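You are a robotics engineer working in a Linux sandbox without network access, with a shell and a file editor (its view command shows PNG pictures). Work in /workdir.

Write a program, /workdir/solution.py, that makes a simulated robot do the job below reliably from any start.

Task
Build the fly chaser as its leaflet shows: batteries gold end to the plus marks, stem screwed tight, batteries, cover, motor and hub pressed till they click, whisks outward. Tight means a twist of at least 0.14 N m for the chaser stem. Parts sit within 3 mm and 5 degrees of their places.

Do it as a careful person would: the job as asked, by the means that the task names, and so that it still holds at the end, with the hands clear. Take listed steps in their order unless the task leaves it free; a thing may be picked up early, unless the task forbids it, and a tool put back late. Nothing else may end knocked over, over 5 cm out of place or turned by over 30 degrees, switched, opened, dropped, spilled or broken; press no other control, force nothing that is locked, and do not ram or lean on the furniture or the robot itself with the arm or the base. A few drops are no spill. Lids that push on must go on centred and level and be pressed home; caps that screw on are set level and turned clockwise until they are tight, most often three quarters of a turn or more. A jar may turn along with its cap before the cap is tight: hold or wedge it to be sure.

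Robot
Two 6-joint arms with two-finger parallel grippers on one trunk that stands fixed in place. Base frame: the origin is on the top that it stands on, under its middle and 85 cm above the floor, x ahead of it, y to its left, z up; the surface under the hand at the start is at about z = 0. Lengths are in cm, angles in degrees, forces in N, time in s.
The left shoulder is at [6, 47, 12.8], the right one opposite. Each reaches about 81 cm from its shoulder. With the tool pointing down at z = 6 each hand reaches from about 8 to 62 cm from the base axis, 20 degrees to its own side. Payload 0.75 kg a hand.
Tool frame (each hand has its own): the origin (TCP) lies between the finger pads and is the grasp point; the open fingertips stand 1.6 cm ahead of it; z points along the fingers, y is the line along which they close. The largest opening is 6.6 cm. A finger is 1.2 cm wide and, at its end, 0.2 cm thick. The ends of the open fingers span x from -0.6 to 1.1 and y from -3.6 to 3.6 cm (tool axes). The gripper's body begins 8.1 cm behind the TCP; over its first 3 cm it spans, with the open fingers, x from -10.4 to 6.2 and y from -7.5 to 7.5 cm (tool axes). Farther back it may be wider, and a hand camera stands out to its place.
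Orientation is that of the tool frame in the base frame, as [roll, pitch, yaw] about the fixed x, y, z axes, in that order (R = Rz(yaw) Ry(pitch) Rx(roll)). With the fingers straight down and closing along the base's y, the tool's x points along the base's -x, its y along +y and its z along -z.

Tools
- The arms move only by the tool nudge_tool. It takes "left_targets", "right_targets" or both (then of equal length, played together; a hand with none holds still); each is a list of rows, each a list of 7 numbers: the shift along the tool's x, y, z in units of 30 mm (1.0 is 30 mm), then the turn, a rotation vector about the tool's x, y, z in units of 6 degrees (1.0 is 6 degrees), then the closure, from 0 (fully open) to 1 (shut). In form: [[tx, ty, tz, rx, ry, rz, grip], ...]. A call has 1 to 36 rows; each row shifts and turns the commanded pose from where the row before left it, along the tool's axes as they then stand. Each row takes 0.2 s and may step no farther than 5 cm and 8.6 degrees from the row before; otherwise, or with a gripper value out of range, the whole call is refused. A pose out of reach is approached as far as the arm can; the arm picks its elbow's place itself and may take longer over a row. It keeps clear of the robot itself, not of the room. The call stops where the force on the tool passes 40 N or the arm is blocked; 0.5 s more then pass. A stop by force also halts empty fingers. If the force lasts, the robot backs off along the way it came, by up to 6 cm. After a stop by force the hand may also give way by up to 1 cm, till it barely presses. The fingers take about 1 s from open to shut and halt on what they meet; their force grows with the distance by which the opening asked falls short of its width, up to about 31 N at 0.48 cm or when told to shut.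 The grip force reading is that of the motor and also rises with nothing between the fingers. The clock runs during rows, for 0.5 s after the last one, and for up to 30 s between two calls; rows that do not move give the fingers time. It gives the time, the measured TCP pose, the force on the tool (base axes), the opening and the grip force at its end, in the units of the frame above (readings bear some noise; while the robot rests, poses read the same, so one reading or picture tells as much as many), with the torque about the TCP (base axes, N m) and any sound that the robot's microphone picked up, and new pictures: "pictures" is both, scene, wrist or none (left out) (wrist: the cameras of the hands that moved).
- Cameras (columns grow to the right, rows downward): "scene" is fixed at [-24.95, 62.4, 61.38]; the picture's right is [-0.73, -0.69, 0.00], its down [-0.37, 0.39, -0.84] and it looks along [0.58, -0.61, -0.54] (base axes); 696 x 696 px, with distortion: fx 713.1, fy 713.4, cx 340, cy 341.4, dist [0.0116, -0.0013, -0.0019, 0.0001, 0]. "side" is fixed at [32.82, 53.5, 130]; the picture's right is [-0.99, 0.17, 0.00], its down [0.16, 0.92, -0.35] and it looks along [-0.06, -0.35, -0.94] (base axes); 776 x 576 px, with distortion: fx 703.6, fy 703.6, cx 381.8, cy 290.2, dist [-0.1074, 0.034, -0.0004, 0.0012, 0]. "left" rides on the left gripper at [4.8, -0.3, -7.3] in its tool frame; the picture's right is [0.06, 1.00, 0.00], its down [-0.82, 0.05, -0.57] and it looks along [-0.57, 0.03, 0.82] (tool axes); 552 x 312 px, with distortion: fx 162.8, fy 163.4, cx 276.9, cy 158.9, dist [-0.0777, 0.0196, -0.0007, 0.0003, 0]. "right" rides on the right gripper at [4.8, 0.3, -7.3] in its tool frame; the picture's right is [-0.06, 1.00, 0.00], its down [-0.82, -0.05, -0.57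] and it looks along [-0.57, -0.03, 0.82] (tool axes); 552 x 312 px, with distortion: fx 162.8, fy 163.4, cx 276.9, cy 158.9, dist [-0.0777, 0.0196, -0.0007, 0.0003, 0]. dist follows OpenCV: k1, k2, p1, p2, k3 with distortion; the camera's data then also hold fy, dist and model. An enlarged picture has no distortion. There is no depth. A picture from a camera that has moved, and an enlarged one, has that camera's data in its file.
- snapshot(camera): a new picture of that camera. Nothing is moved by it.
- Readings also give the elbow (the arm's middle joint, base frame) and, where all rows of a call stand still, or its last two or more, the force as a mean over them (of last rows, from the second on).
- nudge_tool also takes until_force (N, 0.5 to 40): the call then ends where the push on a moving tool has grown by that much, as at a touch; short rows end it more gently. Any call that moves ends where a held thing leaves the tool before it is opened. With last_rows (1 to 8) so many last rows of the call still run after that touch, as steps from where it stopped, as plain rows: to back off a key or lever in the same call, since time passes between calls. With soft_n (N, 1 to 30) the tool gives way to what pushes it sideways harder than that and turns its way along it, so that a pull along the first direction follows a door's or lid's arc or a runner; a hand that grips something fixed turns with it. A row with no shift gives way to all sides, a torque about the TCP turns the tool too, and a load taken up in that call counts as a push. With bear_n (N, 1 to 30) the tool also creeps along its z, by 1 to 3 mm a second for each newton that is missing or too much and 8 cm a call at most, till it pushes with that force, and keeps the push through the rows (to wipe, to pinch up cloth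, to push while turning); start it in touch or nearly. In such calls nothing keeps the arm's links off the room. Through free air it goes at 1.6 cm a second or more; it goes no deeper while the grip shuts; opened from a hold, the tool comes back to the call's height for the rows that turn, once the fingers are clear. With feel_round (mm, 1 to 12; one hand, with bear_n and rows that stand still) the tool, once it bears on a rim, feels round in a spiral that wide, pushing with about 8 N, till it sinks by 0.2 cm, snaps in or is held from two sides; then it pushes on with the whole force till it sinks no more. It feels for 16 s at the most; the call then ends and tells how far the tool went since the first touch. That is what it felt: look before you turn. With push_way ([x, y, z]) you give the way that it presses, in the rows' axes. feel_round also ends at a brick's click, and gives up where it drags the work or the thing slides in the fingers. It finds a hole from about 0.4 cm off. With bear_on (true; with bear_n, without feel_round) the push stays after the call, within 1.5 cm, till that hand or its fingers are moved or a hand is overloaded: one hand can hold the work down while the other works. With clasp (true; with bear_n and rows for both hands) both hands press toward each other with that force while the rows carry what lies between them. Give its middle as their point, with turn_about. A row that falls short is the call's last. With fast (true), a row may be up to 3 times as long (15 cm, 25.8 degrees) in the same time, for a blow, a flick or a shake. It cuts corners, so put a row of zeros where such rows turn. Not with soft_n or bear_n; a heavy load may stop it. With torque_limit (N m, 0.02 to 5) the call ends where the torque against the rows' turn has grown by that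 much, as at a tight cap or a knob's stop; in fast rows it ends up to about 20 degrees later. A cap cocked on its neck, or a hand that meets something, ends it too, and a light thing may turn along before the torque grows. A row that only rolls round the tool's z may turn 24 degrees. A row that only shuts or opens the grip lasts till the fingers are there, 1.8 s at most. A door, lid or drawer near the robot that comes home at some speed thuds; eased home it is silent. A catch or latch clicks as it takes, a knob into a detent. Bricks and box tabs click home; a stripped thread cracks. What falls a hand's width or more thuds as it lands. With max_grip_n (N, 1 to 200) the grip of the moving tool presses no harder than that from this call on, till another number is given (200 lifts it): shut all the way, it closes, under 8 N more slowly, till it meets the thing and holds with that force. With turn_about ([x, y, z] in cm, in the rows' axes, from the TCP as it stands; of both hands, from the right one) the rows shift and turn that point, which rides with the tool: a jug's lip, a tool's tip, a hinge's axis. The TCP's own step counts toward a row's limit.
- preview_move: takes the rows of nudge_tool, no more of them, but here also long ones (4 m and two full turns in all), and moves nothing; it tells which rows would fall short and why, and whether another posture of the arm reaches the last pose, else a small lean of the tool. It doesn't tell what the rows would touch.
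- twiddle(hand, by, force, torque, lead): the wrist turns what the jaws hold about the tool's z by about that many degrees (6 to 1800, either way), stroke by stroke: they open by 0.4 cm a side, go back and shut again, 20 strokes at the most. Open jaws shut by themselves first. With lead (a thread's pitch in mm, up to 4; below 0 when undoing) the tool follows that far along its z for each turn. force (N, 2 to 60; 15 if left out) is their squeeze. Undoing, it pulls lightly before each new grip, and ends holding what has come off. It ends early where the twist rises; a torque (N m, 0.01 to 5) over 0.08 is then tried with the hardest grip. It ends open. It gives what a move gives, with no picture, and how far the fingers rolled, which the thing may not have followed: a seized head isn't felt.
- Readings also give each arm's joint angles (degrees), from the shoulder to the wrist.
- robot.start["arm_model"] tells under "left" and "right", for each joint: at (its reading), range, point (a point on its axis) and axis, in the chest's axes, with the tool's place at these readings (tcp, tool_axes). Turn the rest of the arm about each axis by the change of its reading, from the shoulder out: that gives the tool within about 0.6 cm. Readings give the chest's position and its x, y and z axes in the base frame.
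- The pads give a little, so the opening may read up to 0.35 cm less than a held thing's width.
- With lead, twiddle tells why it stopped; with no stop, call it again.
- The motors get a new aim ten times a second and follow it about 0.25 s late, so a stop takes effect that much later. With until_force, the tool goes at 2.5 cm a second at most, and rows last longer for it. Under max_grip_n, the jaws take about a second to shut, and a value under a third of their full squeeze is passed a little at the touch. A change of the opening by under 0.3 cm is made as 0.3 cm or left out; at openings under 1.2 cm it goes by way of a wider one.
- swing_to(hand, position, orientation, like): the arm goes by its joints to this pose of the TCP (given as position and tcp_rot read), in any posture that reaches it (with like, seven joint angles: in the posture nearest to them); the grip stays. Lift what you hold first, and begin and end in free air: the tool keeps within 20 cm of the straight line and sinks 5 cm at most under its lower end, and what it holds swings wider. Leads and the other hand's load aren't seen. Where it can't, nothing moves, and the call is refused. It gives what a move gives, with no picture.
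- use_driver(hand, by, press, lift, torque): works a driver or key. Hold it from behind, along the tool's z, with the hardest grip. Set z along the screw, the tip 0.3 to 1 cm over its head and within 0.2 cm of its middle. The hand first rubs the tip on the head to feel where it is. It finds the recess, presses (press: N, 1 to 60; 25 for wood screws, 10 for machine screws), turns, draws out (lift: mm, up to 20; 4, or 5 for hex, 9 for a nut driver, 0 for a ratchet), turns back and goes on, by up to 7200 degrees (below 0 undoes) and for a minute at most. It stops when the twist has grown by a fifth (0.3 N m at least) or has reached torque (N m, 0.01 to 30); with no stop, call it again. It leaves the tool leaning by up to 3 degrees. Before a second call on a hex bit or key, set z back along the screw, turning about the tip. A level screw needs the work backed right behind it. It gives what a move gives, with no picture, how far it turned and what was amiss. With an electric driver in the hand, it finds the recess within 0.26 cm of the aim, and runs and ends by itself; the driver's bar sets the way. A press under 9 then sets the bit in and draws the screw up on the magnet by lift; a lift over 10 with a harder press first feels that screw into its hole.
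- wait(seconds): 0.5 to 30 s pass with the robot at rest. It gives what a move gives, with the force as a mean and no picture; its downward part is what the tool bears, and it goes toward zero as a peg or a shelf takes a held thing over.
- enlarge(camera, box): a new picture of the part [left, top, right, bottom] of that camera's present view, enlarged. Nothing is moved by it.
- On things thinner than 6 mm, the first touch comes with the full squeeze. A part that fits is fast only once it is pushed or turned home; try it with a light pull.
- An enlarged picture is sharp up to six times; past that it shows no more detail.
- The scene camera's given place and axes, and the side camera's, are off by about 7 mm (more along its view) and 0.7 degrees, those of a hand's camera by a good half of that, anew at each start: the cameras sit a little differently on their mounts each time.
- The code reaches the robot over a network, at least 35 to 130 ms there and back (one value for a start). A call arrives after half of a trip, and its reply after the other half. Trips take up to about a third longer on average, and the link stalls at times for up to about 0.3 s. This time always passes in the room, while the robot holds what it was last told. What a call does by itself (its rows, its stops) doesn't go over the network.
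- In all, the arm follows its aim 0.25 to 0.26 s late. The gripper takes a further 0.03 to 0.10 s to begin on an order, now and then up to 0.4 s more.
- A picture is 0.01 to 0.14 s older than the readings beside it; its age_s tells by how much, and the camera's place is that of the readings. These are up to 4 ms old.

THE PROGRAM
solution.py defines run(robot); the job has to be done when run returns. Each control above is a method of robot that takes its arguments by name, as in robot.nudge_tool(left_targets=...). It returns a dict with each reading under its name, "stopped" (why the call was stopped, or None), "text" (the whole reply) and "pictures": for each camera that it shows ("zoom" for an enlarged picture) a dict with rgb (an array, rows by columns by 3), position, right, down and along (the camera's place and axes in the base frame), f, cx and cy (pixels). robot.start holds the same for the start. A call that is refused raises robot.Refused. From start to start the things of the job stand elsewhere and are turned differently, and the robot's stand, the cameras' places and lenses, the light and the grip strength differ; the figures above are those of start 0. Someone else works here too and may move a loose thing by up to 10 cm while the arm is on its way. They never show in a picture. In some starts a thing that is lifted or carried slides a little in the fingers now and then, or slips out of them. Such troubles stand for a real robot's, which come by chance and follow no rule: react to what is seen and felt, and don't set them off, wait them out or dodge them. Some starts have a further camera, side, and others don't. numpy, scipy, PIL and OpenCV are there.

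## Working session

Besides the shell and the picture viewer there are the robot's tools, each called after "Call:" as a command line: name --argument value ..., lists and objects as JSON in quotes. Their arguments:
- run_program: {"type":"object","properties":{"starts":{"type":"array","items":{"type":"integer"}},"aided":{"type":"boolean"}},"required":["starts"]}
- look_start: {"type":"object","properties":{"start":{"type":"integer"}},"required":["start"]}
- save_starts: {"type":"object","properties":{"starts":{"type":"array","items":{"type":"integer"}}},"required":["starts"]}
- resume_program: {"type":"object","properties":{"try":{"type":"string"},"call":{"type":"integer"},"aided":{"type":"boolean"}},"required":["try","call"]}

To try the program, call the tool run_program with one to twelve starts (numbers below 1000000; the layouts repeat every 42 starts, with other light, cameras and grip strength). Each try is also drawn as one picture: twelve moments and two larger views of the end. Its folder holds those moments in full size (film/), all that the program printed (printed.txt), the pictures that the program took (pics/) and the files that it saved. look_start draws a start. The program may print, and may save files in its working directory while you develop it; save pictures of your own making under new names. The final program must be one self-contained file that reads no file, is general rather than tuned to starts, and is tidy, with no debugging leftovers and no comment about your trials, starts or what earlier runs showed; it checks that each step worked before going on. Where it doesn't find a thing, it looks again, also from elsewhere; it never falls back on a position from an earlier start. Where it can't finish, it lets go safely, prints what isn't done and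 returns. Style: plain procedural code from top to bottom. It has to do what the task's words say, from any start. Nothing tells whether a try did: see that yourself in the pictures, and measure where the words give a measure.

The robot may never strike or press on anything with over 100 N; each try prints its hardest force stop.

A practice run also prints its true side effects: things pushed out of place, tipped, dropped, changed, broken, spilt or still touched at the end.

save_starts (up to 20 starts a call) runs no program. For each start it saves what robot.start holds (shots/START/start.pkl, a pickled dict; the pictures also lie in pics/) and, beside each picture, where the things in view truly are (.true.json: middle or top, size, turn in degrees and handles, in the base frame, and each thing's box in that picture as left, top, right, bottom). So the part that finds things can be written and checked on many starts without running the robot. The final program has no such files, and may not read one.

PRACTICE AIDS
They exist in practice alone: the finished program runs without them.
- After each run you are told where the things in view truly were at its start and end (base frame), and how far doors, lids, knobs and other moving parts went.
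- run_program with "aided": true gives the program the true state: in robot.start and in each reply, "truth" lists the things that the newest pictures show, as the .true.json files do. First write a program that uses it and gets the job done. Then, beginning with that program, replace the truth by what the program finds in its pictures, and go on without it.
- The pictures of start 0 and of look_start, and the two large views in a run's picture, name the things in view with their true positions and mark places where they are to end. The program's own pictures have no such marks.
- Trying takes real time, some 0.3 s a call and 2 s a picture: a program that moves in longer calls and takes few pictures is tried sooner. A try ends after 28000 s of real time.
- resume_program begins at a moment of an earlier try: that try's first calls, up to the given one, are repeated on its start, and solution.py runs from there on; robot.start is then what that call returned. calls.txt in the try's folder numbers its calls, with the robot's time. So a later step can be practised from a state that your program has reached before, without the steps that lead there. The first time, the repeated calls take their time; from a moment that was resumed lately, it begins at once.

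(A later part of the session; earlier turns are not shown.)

Call:
run_program --starts '[28]' --aided true

```text
start 28: the program ran to its end; ended at 159 s after 135 calls; force stops 0; side effects: none; picture: runs/012_start28/film.png
truly, at the start (base frame, cm): fly chaser base middle [27.4, 3.6, 2.9], turned -179.0 degrees; pink fly whisk middle [31.7, 27.5, 2.2], turned 76.0 degrees; pink fly whisk middle [38.7, 27.3, 2.4], turned -90.0 degrees; chaser battery middle [50.3, 23.0, 0.7], turned 80.0 degrees; chaser battery middle [22.2, 29.9, 1.5], turned 114.0 degrees; battery cover middle [23.7, -11.0, 2.8], turned -162.0 degrees; chaser stem middle [37.7, -9.0, 7.5], turned 90.0 degrees; motor head middle [46.9, -8.9, 1.6], turned 0.0 degrees; red rotor hub middle [31.3, -24.2, 1.6], turned -163.0 degrees; market dial scale pan middle [59.8, 28.6, 20.3], slid to 0.0 (shut 0.0, open 1.6); small parts board middle [32.2, 6.0, 1.6], turned -90.0 degrees; market dial scale middle [59.4, 28.5, 8.5], turned -77.0 degrees; cookie can lid middle [26.5, 43.5, 0.2], turned 90.0 degrees; fly chaser leaflet middle [58.0, -4.5, 13.3], turned -90.0 degrees; label printer roll cover middle [58.3, 47.0, 10.4], turned to -0.0 degrees (shut 0.0, open 100.0); label printer middle [53.3, 47.0, 5.1], turned -90.0 degrees
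truly, at the end (base frame, cm): fly chaser base middle [27.4, 3.6, 2.9], turned -179.0 degrees; pink fly whisk middle [31.7, 27.5, 2.2], turned 76.0 degrees; pink fly whisk middle [38.7, 27.3, 2.4], turned -90.0 degrees; chaser battery middle [50.3, 23.0, 0.7], turned 80.0 degrees; chaser battery middle [22.2, 29.9, 1.5], turned 114.0 degrees; battery cover middle [23.7, -11.0, 2.8], turned -162.0 degrees; chaser stem middle [37.7, -9.0, 7.5], turned 90.0 degrees; motor head middle [46.9, -8.9, 1.6], turned 0.0 degrees; red rotor hub middle [31.3, -24.2, 1.6], turned -163.0 degrees; small parts board middle [32.2, 6.0, 1.6], turned -90.0 degrees; wafer rolls bag middle [31.9, -48.9, 1.3]; order card middle [28.0, -32.0, 0.0], turned -90.0 degrees; impulse bag sealer press arm middle [55.0, -41.4, 13.2], turned to -24.0 degrees (shut -24.0, open 0.0); cookie can lid middle [26.5, 43.5, 0.2], turned 90.0 degrees; impulse bag sealer middle [50.0, -45.0, 4.3], turned -90.0 degrees; empty cookie can middle [27.0, 54.0, 5.0], turned 90.0 degrees
truly, parts that move: market dial scale pan slides from 0 (shut) to 16 (open) mm: 0 at the start, 0 to 0 on the way, 0 at the end; label printer roll cover turns from 0 (shut) to 100 (open) degrees: -0 at the start, -0 to -0 on the way, -0 at the end; impulse bag sealer press arm turns from -24 (shut) to 0 (open) degrees: -24 at the start, -24 to -24 on the way, -24 at the end
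0 swing [ 0.03 -0.12  0.95] n 3 [0.09, 0.04, 0.1] end [-0.03  0.03  0.06  0.35  0.07 -0.18] wait [-0.04  0.04  0.04] down [-0.05  0.07 -0.02]
1 swing [0.03 0.2  0.7 ] n 6 [0.22, 0.05, 0.1, 0.04, 0.15, 0.1] end [-0.14 -0.05 -0.16 -0.42  0.33 -0.25] wait [-0.15 -0.02 -0.2 ] down [-0.01  0.1  -0.06]
2 swing [-0.11 -0.35  1.22] n 5 [0.12, 0.19, 0.11, 0.15, 0.18] end [-0.03 -0.02  0.02 -0.36 -0.57  0.34] wait [-0.04 -0.01  0.01] down [ 0.13 -0.01  0.13]
3 swing [ 0.34 -0.25  0.87] n 6 [0.1, 0.06, 0.07, 0.05, 0.14, 0.03] end [ 0.04 -0.04  0.04 -0.17 -0.19  0.02] wait [ 0.04 -0.05  0.08] down [-0.02  0.09  0.01]
4 swing [-0.05 -0.35  1.47] n 6 [0.08, 0.02, 0.17, 0.27, 0.07, 0.1] end [ 0.01  0.04 -0.12 -0.13  0.05  0.25] wait [ 0.02  0.05 -0.13] down [ 0.23 -0.12  0.14]
5 swing [0.19 0.1  1.44] n 6 [0.09, 0.04, 0.05, 0.17, 0.07, 0.07] end [-0.14 -0.07  0.07 -0.28  0.32 -0.21] wait [-0.14 -0.09  0.08] down [ 0.07  0.12 -0.17]
6 swing [ 0.33 -0.08  0.44] n 4 [0.19, 0.15, 0.02, 0.16] end [-0.03  0.    0.07  0.09  0.26 -0.34] wait [-0.02 -0.02  0.12] down [0.01 0.13 0.07]
7 swing [ 0.47 -0.23  0.85] n 1 [0.13] end [-0.   -0.02  0.11 -0.01 -0.12 -0.11] wait [-0.   -0.03  0.14] down [-0.11 -0.09  0.03]
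8 swing [-0.21 -0.19  1.52] n 2 [0.08, 0.09] end [-0.   -0.03  0.01 -0.54  0.38 -0.02] wait [ 0.02 -0.05  0.02] down [-0.09 -0.02 -0.21]
9 swing [-0.19 -0.14  0.27] n 4 [0.21, 0.11, 0.17, 0.07] end [ 0.02  0.02 -0.04  0.18  0.21 -0.27] wait [ 0.02  0.06 -0.02] down [0.08 0.01 0.16]
10 swing [ 0.36 -0.16  1.62] n 6 [0.16, 0.08, 0.05, 0.08, 0.07, 0.2] end [ 0.03  0.03 -0.15  0.11  0.07 -0.38] wait [ 0.03 -0.01 -0.14] down [-0.05 -0.06  0.06]
11 swing [-0.13 -0.21  1.49] n 2 [0.06, 0.04] end [ 0.03  0.01  0.02  0.09  0.04 -0.21] wait [ 0.04 -0.    0.02] down [0.06 0.02 0.13]
12 swing [0.28 0.04 1.47] n 6 [0.15, 0.11, 0.11, 0.14, 0.19, 0.12] end [-0.13 -0.05  0.04 -0.44 -0.15 -0.17] wait [-0.15 -0.04  0.03] down [-0.02  0.03 -0.17]
13 swing [ 0.   -0.52  0.9 ] n 4 [0.14, 0.07, 0.04, 0.06] end [ 0.02  0.    0.06  0.09  0.06 -0.34] wait [ 0.04 -0.01  0.06] down [0.02 0.07 0.1 ]
14 swing [0.03 0.23 0.82] n 4 [0.14, 0.15, 0.17, 0.09] end [-0.03  0.01  0.07 -0.22 -0.14  0.62] wait [-0.17 -0.04  0.06] down [ 0.   -0.14 -0.02]
15 swing [-0.17 -0.25  1.33] n 5 [0.19, 0.17, 0.08, 0.1, 0.14] end [ 0.01 -0.03 -0.03  0.45  0.15 -0.66] wait [ 0.03 -0.04 -0.02] down [0.07 0.08 0.36]
```

```bash
cd /workdir && python3 -c "
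import pickle,numpy as np,glob
np.set_printoptions(precision=2,suppress=True,linewidth=200)
for t in pickle.load(open(sorted(glob.glob('runs/*/log.pkl'))[-1],'rb'))[:8]: print(np.array(t))"
```

```text
[[ 0.02 -0.09 -0.04 -0.22 -0.21  0.11  0.    0.    0.    0.06 -0.26  0.   -0.   -0.21  0.54 -0.   -0.94  0.  ]
 [-0.04  0.02  0.07  0.32  0.07  0.1   0.    0.    0.    0.06  0.1   0.   -0.01  0.01 -0.01 -0.    0.39  0.1 ]
 [ 0.01 -0.1   0.07 -0.02 -0.1  -0.01  0.    0.    0.    0.09 -0.27  0.    0.03 -0.01  0.    0.01 -0.39  0.2 ]]
[[ 0.21  0.03  0.27 -0.29 -0.48  0.04 -0.17 -0.33 -0.16 -0.3  -0.   -0.05 -0.16 -0.93  0.04 -0.38 -0.46 -0.3 ]
 [-0.04  0.03 -0.26  0.72  0.47  0.29 -0.01  0.6  -0.2   0.08  0.45  0.25 -0.13  1.1  -0.14 -0.02  0.47  0.4 ]
 [-0.08 -0.07  0.32 -0.54 -0.19 -0.23  0.12 -0.5  -0.05  0.09 -0.02 -0.15  0.12 -0.63 -0.29  0.01  0.23  0.1 ]
 [-0.04  0.01 -0.2   0.07  0.13 -0.22 -0.    0.14  0.23  0.08 -0.25 -0.25  0.03  0.04  0.47  0.46 -0.44 -0.9 ]
 [ 0.15  0.02  0.06  0.22 -0.29  0.58  0.    0.    0.   -0.43 -0.16  0.   -0.01  0.05  0.34 -0.41 -0.35  0.  ]
 [ 0.05 -0.09  0.26 -0.01  0.03  0.69 -0.02  0.04 -0.58  0.03  0.54  0.65  0.02  0.13 -0.99 -0.49  1.09  1.1 ]]
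[[ 0.04  0.11  0.27 -0.61 -0.26 -0.25 -0.11 -0.72  0.29 -0.02 -0.24 -0.36 -0.04 -1.4   0.77 -0.22 -0.46 -0.3 ]
 [ 0.05 -0.18 -0.16  0.32  0.34  0.07 -0.08  0.68 -0.47  0.2   0.21 -0.06 -0.17  0.66 -0.23  0.42  0.2  -0.4 ]
 [ 0.06 -0.1   0.11 -0.12 -0.27  0.19  0.    0.    0.   -0.04 -0.33  0.   -0.16  0.28 -0.56  0.27  0.07 -0.4 ]
 [-0.04  0.14 -0.01  0.17 -0.43  0.36  0.    0.    0.   -0.03  0.42  0.   -0.04  0.03 -0.06 -0.06  0.01  0.  ]
 [-0.09  0.15 -0.02  0.17 -0.36  0.34  0.    0.    0.    0.09  0.5   0.   -0.01  0.05  0.02 -0.01  0.49  0.  ]]
[[-0.1  -0.02 -0.13 -0.46  0.18  0.26  0.    0.    0.    0.27  0.08  0.   -0.01 -0.05  0.32  0.39 -0.16 -0.1 ]
 [ 0.05 -0.04  0.   -0.39 -0.21  0.28  0.    0.    0.   -0.09 -0.16  0.   -0.    0.01  0.02 -0.    0.01 -0.1 ]
 [ 0.05 -0.05  0.02 -0.42 -0.23  0.37  0.    0.    0.   -0.08 -0.19  0.   -0.02  0.17 -0.01 -0.01 -0.29 -0.1 ]
 [-0.02  0.04  0.14 -0.3  -0.16  0.45  0.    0.    0.   -0.02  0.13  0.   -0.01  0.03  0.03 -0.4   0.13  0.3 ]
 [-0.12 -0.08  0.18 -0.66  0.11  0.22 -0.   -0.4   0.23  0.4  -0.37  0.14 -0.03 -0.66  0.21  0.49 -0.46  0.  ]
 [-0.01  0.03 -0.21  0.37  0.09  0.1   0.02  0.26  0.02 -0.09  0.09  0.14  0.01  0.33 -0.    0.01  0.28  0.1 ]]
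[[-0.05 -0.06 -0.19  0.25 -0.   -0.1   0.13  0.31 -0.09 -0.1   0.01  0.05  0.15 -0.03 -0.15 -0.08  0.05 -0.1 ]
 [ 0.01  0.02 -0.29  0.34  0.12  0.16 -0.01  0.34  0.06 -0.02 -0.04  0.15 -0.01  0.08 -0.14 -0.11 -0.27  0.1 ]
 [-0.09  0.15 -0.3   0.6   0.33  0.08 -0.    0.26  0.19  0.09  0.23  0.05  0.05  0.17  0.67  0.48  0.19  0.4 ]
 [ 0.24 -0.13  0.17 -0.18 -0.48 -0.39 -0.06  0.09 -0.47 -0.39  0.04 -0.35 -0.01  0.16 -0.78 -0.71  0.44 -0.3 ]
 [-0.07 -0.02 -0.1  -0.27  0.22  0.07  0.    0.    0.    0.21  0.02  0.   -0.01  0.03 -0.03  0.29 -0.23 -0.1 ]
 [-0.02  0.1  -0.09  0.05  0.04  0.09  0.    0.    0.   -0.06  0.28  0.    0.04 -0.03 -0.01 -0.08  0.21 -0.1 ]]
[[ 0.07  0.06 -0.07 -0.24 -0.2  -0.05  0.    0.    0.   -0.26  0.07  0.   -0.02 -0.04  0.24 -0.11 -0.15  0.1 ]
 [ 0.04 -0.    0.03 -0.33 -0.12 -0.16  0.    0.    0.   -0.12 -0.05  0.   -0.01 -0.06  0.07 -0.   -0.05  0.  ]
 [ 0.04 -0.02  0.03 -0.31 -0.11 -0.17  0.    0.    0.   -0.09 -0.11  0.   -0.05  0.02 -0.   -0.48 -0.01  0.  ]
 [-0.15 -0.09  0.04 -0.49  0.33 -0.19  0.    0.    0.    0.49 -0.08  0.   -0.01 -0.   -0.02  0.69 -0.11  0.  ]
 [ 0.05  0.04  0.03 -0.11 -0.26 -0.25  0.    0.    0.   -0.19  0.04  0.   -0.01 -0.02  0.02 -0.   -0.07  0.  ]
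 [ 0.04  0.05  0.03 -0.05 -0.23 -0.26  0.    0.    0.   -0.17  0.08  0.   -0.   -0.07  0.17 -0.6  -0.09  0.  ]]
[[-0.09  0.17 -0.22  0.42 -0.1  -0.28  0.14 -0.03  0.49 -0.3  -0.14 -0.05  0.02  0.1   0.54 -0.49 -0.29  0.3 ]
 [-0.14 -0.05  0.12 -0.12  0.14 -0.42  0.    0.    0.    0.44  0.07  0.    0.    0.03  0.06  0.4  -0.07  0.  ]
 [-0.02  0.01  0.17  0.05 -0.2  -0.53  0.12 -0.16 -0.12 -0.21  0.22 -0.35  0.2  -0.48 -0.32  0.    0.78 -0.7 ]
 [ 0.16 -0.02 -0.32  0.07 -0.2   0.37 -0.08  0.32  0.2  -0.22 -0.55  0.35 -0.03  0.26  0.42 -0.41 -0.91  0.8 ]]
[[-0.09 -0.09 -0.2  -0.17  0.21  0.23  0.04  0.14  0.2   0.29 -0.37  0.18 -0.02  0.23  0.29  0.39 -0.47  0.2 ]]
```

```bash
cd /workdir && ls -la . src dev && cat src/a_math.py src/b_shapes.py
```

```text
.:
total 36
drwxr-xr-x  8 agent agent 4096 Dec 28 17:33 .
drwxr-xr-x 22 root  root  4096 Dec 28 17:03 ..
drwxr-xr-x  3 agent agent 4096 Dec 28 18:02 dev
drwxr-xr-x  2 agent agent 4096 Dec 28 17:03 pics
drwxr-xr-x 14 agent agent 4096 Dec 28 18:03 runs
drwxr-xr-x 44 agent agent 4096 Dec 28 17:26 shots
-rw-r--r--  1 agent agent  808 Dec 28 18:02 solution.py
drwxr-xr-x  2 agent agent 4096 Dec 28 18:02 src
drwxr-xr-x  3 agent agent 4096 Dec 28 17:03 start0

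dev:
total 476
drwxr-xr-x 3 agent agent   4096 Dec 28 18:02 .
drwxr-xr-x 8 agent agent   4096 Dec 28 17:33 ..
drwxr-xr-x 2 agent agent   4096 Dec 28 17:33 __pycache__
-rw-r--r-- 1 agent agent 265118 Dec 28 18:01 cal.pkl
-rw-r--r-- 1 agent agent   1384 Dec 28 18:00 cal1.py
-rw-r--r-- 1 agent agent   1837 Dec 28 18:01 cal2.py
-rw-r--r-- 1 agent agent   1054 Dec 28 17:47 crop.py
-rw-r--r-- 1 agent agent    954 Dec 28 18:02 fr1.py
-rw-r--r-- 1 agent agent    581 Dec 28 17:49 g1.py
-rw-r--r-- 1 agent agent   2784 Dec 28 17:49 g2.py
-rw-r--r-- 1 agent agent   4758 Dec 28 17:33 k0.py
-rw-r--r-- 1 agent agent   2527 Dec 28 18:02 lib.py
-rw-r--r-- 1 agent agent   2269 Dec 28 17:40 m_base.py
-rw-r--r-- 1 agent agent   3175 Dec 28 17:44 m_finger.py
-rw-r--r-- 1 agent agent   4742 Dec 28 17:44 m_parts.py
-rw-r--r-- 1 agent agent   3188 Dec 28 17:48 m_room.py
-rw-r--r-- 1 agent agent   2119 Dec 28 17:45 m_whisk.py
-rw-r--r-- 1 agent agent    729 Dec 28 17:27 mont.py
-rw-r--r-- 1 agent agent    506 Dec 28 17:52 p1.py
-rw-r--r-- 1 agent agent   4942 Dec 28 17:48 shapes_p.py
-rw-r--r-- 1 agent agent   1715 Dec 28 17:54 t1.py
-rw-r--r-- 1 agent agent    985 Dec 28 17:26 tab.py
-rw-r--r-- 1 agent agent   1246 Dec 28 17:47 tab2.py
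-rw-r--r-- 1 agent agent 115035 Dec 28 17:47 truth.pkl

src:
total 48
drwxr-xr-x 2 agent agent  4096 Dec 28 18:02 .
drwxr-xr-x 8 agent agent  4096 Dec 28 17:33 ..
-rw-r--r-- 1 agent agent  1744 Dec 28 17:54 a_math.py
-rw-r--r-- 1 agent agent  7538 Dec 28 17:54 b_shapes.py
-rw-r--r-- 1 agent agent 11651 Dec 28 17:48 c_fit.py
-rw-r--r-- 1 agent agent  6263 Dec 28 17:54 d_arm.py
-rw-r--r-- 1 agent agent  5462 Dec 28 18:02 e_move.py
import cv2
import numpy as np
from scipy.spatial import ConvexHull
from scipy.spatial.distance import cdist
from scipy.spatial.transform import Rotation

# ---------------------------------------------------------------------------
# Poses are 4 x 4 matrices; lengths are in cm and angles in degrees.
# ---------------------------------------------------------------------------

X, Y, Z = np.eye(3)


def rot(vector):
    return cv2.Rodrigues(np.radians(np.asarray(vector, float)))[0]


def rotvec(R):
    return np.degrees(Rotation.from_matrix(R[:3, :3]).as_rotvec())


def pose(R=None, p=(0, 0, 0)):
    T = np.eye(4)
    if R is not None:
        T[:3, :3] = R
    T[:3, 3] = p
    return T


def shift(*p):
    return pose(None, np.ravel(p))


def turn(vector):
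    return pose(rot(vector))


def inv(T):
    return pose(T[:3, :3].T, -T[:3, :3].T @ T[:3, 3])


def apply(T, points):
    return np.asarray(points, float) @ T[:3, :3].T + T[:3, 3]


def norm(v):
    return np.linalg.norm(v, axis=-1)


def unit(v):
    return np.asarray(v, float) / (norm(v)[..., None] + 1e-12)


def angle(a, b):
    return np.degrees(np.arccos(np.clip(unit(a) @ unit(b), -1, 1)))


def heading(v):
    return np.degrees(np.arctan2(v[1], v[0]))


def axes(x, z):
    """The rotation with this z axis whose x axis is nearest to x."""
    z = unit(z)
    y = unit(np.cross(z, x))
    return np.column_stack([np.cross(y, z), y, z])


def gap(A, B):
    """The shift and the turn, in world axes, that take pose A to pose B."""
    return np.r_[B[:3, 3] - A[:3, 3], rotvec(B[:3, :3] @ A[:3, :3].T)]


def moved(T, step):
    return pose(rot(step[3:]) @ T[:3, :3], T[:3, 3] + step[:3])


def ramp(v, low, high):
    return np.clip((v - low) / (high - low), 0, 1)


# ---------------------------------------------------------------------------
# Shapes: sets of painted convex solids.  Parts are drawn as they sit in the finished chaser.
# ---------------------------------------------------------------------------

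NOTHING, HIDDEN, TEAL, RED, PINK, BLUE, GOLD, BLACK, WHITE, WOOD, HOLE, STEEL, GREEN = range(13)
PLAIN = (TEAL, RED, PINK, BLUE, BLACK, GREEN)
BOTH = (-1, 1)


def box(x, y, z, fillet=0.0):
    """The corners of a box; a single number stands for the span from minus it to it."""
    x, y, z = ((-v, v) if np.isscalar(v) else v for v in (x, y, z))
    corners = np.array([(a, b, c) for a in x for b in y for c in z], float)
    if not fillet:
        return corners
    signs = np.sign(corners - corners.mean(0))
    ways = unit([w for w in np.ndindex(3, 3, 3) if max(w) == 2 and sum(w) != 3])
    return (corners[:, None] + fillet * signs[:, None] * (ways - 1)).reshape(-1, 3)


def lathe(profile, at=(0, 0), n=32):
    """The corners of a round solid about z, from pairs of radius and height."""
    a = np.arange(n) * 2 * np.pi / n
    return np.array([(at[0] + r * c, at[1] + r * s, z) for r, z in profile for c, s in zip(np.cos(a), np.sin(a))])


def along_x(corners):
    return corners[:, [2, 0, 1]]


def make_shape(solids):
    points, edges, sides, planes, balls = [], [], [], [], []
    for paint, corners in solids:
        hull = ConvexHull(corners)
        face, k = np.nonzero(hull.neighbors > np.arange(len(hull.neighbors))[:, None])
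        normals = hull.equations[np.c_[face, hull.neighbors[face, k]], :3]
        bent = np.sum(normals[:, 0] * normals[:, 1], 1) < 0.99999
        edges.append(hull.simplices[face[:, None], (k[:, None] + [1, 2]) % 3][bent] + sum(map(len, points)))
        sides.append(normals[bent])
        points.append(corners)
        planes.append(np.unique(hull.equations.round(5), axis=0).astype(np.float32))
        middle = (corners.min(0) + corners.max(0)) / 2
        balls.append([*middle, norm(corners - middle).max()])
    bounds = np.array([(corners.min(0), corners.max(0)) for corners in points], np.float32)
    sides = np.concatenate(sides)
    return dict(points=np.concatenate(points), edges=np.concatenate(edges), sides=sides, planes=planes,
                sharp=np.sum(sides[:, 0] * sides[:, 1], 1) < 0.75, balls=np.array(balls), bounds=bounds,
                paint=np.array([paint for paint, _ in solids]))


HOLDER_X, CELL_Y, STUD_X, DECK_Z, BOARD_Z = -3.0, 1.61, 4.68, 2.19, 0.8
SOCKET_X = 1.99


def base_solids():
    deck, stud = DECK_Z, (STUD_X, 0)
    solids = [(TEAL, box(7.3, 4.48, (0, deck), 0.26)),
              (BLACK, box((-6.3, 0.3), 2.71, (deck - 0.1, deck + 0.01))),
              (BLACK, lathe([(1.41, deck), (1.41, 2.44), (1.36, 2.49)], stud)),
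              (STEEL, lathe([(0.375, 2.49), (0.375, 3.73), (0.275, 3.85)], stud, 16))]
    for j in BOTH:
        y = j * CELL_Y
        solids += [(BLACK, box((HOLDER_X + j * 3.13, HOLDER_X + j * 3.41), 3.0, (deck, 4.2))),
                   (GOLD, box((-2.88, -0.36), (y - 0.675, y + 0.675), (deck, deck + 0.02)))]
        for k in BOTH:
            clip = (HOLDER_X + k * 1.5, HOLDER_X + k * 2.1)
            solids += [(BLACK, box((HOLDER_X + k * 1.22, HOLDER_X + k * 3.41), (j * 2.72, j * 3.0), (deck, 4.2))),
                       (BLACK, box(clip, (y - 0.8, y + 0.8), (deck, deck + 0.37))),
                       (STEEL, box((HOLDER_X + k * 2.67, HOLDER_X + k * 3.1), (y - 0.37, y + 0.37), (deck + 0.3, 3.76)))]
            solids += [(BLACK, box(clip, (y + i * 0.8, y + i * 0.95), (deck, deck + 1.2))) for i in BOTH]
    return solids


def hub_solids():
    solids = [(RED, lathe([(0.895, 0), (0.895, 1.59)])), (RED, box(2.0, 0.5, (0, 1.589))),
              (HOLE, lathe([(0.36, -0.005), (0.36, 1.595)], n=16))]
    for k in BOTH:
        solids += [(RED, box((k * 1.27, k * 2.7), 0.72, (0, 1.59))),
                   (HOLE, box((k * SOCKET_X - 0.415, k * SOCKET_X + 0.415), 0.415, (0.4, 1.595)))]
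    return solids


def whisk_solids():
    rim = [(0.8, 0.51), (9.8, 1.39), (13.27, 1.23), (13.75, 1.03), (13.95, 0.55)]
    return [(BLACK, box(0.8, 0.7, (0, 1.6), 0.12)), (BLACK, box(0.4, 0.4, (-1.21, 0.2), 0.1)),
            (PINK, np.array([(x, k * y, z) for x, y in rim for k in BOTH for z in (0.91, 1.09)]))] + [
        (STEEL, lathe([(r, 1.04), (r, 1.1)], (x, 0), 20)) for x, r in ((6.9, 0.59), (9.41, 0.79), (12.12, 0.89))]


def board_solids():
    solids = [(WOOD, box(11.45, 31, (0, BOARD_Z))), (WOOD, box((-2.2, 8.7), (18.15, 18.85), (BOARD_Z, 3.08)))]
    solids += [(WOOD, box((x - 0.68, x + 0.68), (27.37, 28.73), (BOARD_Z, 2.1))) for x in (0.03, 6.52)]
    for y in CRADLES:
        solids += [(WOOD, box((-8.35, -6.35), (y - 0.2, y + 0.2), (BOARD_Z, 1.1)))]
        solids += [(WOOD, box((-7.35 + k * 0.75, -7.35 + k * 1.0), (y - 0.2, y + 0.2), (BOARD_Z, 1.9))) for k in BOTH]
    return solids


def finger_solids(opening, paint):
    """The two fingers in the tool frame: first their wedges, then their heels."""
    wedge = np.array([(x, y, z) for x, z, ys in ((-0.1, 1.55, (0, 0.08)), (0.93, 1.47, (0, 0.08)),
                                                 (-1.78, -3, (0.46, 1.97)), (1.83, -3, (0.46, 1.97))) for y in ys])
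    heel = np.array([(x, y, z) for x, z, out in ((-1.78, -3, 2.0), (1.9, -2.9, 2.3), (2.55, -3.9, 2.6), (2.75, -5, 2.8),
                                                 (1.9, -8, 3.4), (-1.6, -8, 3.2), (-2.7, -5, 2.8)) for y in (0.46, out)])
    return [(tint, (corners + [0, opening / 2, 0]) * [1, k, 1]) for tint, corners in ((paint, wedge), (HIDDEN, heel)) for k in BOTH]


CRADLES = (14.3, 17.9, 23.3, 26.9)
SHAPES = {name: make_shape(solids) for name, solids in dict(
    base=base_solids(),
    battery=[(BLUE, along_x(lathe([(0.64, -2.5), (0.72, -2.42), (0.72, 0.66)], n=24))),
             (GOLD, along_x(lathe([(0.72, 0.66), (0.72, 2.28), (0.64, 2.36)], n=24))),
             (GOLD, along_x(lathe([(0.27, 2.36), (0.27, 2.5)], n=12)))],
    cover=[(WHITE, box(3.75, 3.37, (0, 2.31))), (WHITE, box(2.01, 0.66, (2.0, 3.86), 0.15))],
    stem=[(STEEL, lathe([(1.09, 0), (1.09, 12)])), (STEEL, lathe([(0.595, 12), (0.595, 13.2), (0.45, 13.4)], n=20))],
    motor=[(TEAL, lathe([(1.63, 0), (1.7, 0.07), (1.7, 2.98)])), (WHITE, lathe([(1.705, 2.98), (1.705, 3.6)])),
           (TEAL, lathe([(1.7, 3.6), (1.7, 4.13), (1.46, 4.48)])), (HOLE, lathe([(0.64, -0.005), (0.64, 1)], n=20)),
           (STEEL, lathe([(0.25, 4.48), (0.25, 5.53), (0.15, 5.68)], n=12))],
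    hub=hub_solids(),
    whisk=whisk_solids(),
    board=board_solids(),
    leaflet=[(WHITE, np.array([(x + d, y, z) for x, z in ((-9.6, 0.75), (4.7, 26.5)) for y in (-21, 21) for d in (0, 0.15)]))],
    scale=[(GREEN, box((-6.9, 8.6), 8.25, (0, 17), 1.0)), (STEEL, box((-8.9, 10.0), 9.9, (19.9, 20.3))),
           (WHITE, along_x(lathe([(7.6, -8.3), (7.6, -6.8)], (0, 8.5))))],
    printer=[(BLACK, box((-9.4, 5.7), 5.9, (0, 7.7), 0.3)), (BLACK, box((-15.7, -9.4), 3.95, (0, 3.05), 0.3)),
             (BLACK, box((-3.75, 5.7), 5.9, (7.7, 10.6), 0.6)), (WHITE, lathe([(1, 7.7), (1, 7.95)], (-7.3, -2.5), 12))],
    table=[(HIDDEN, box(150, 150, (-5, 0)))],
    trunk=[(HIDDEN, lathe([(5.6, 0), (5.6, 8)], n=12)),
           (HIDDEN, np.r_[lathe([(3, 8)], n=8), lathe([(3, 60)], (-18, 0), 8)])] + [
        (HIDDEN, lathe(profile, (6, 47 * k), 12)) for k in BOTH for profile in ([(11, 0), (11, 1)], [(7, 0), (7, 8), (5, 16)])],
).items()}


def make_body(name, T, **more):
    return dict(name=name, shape=SHAPES[name], T=T, **more)
```

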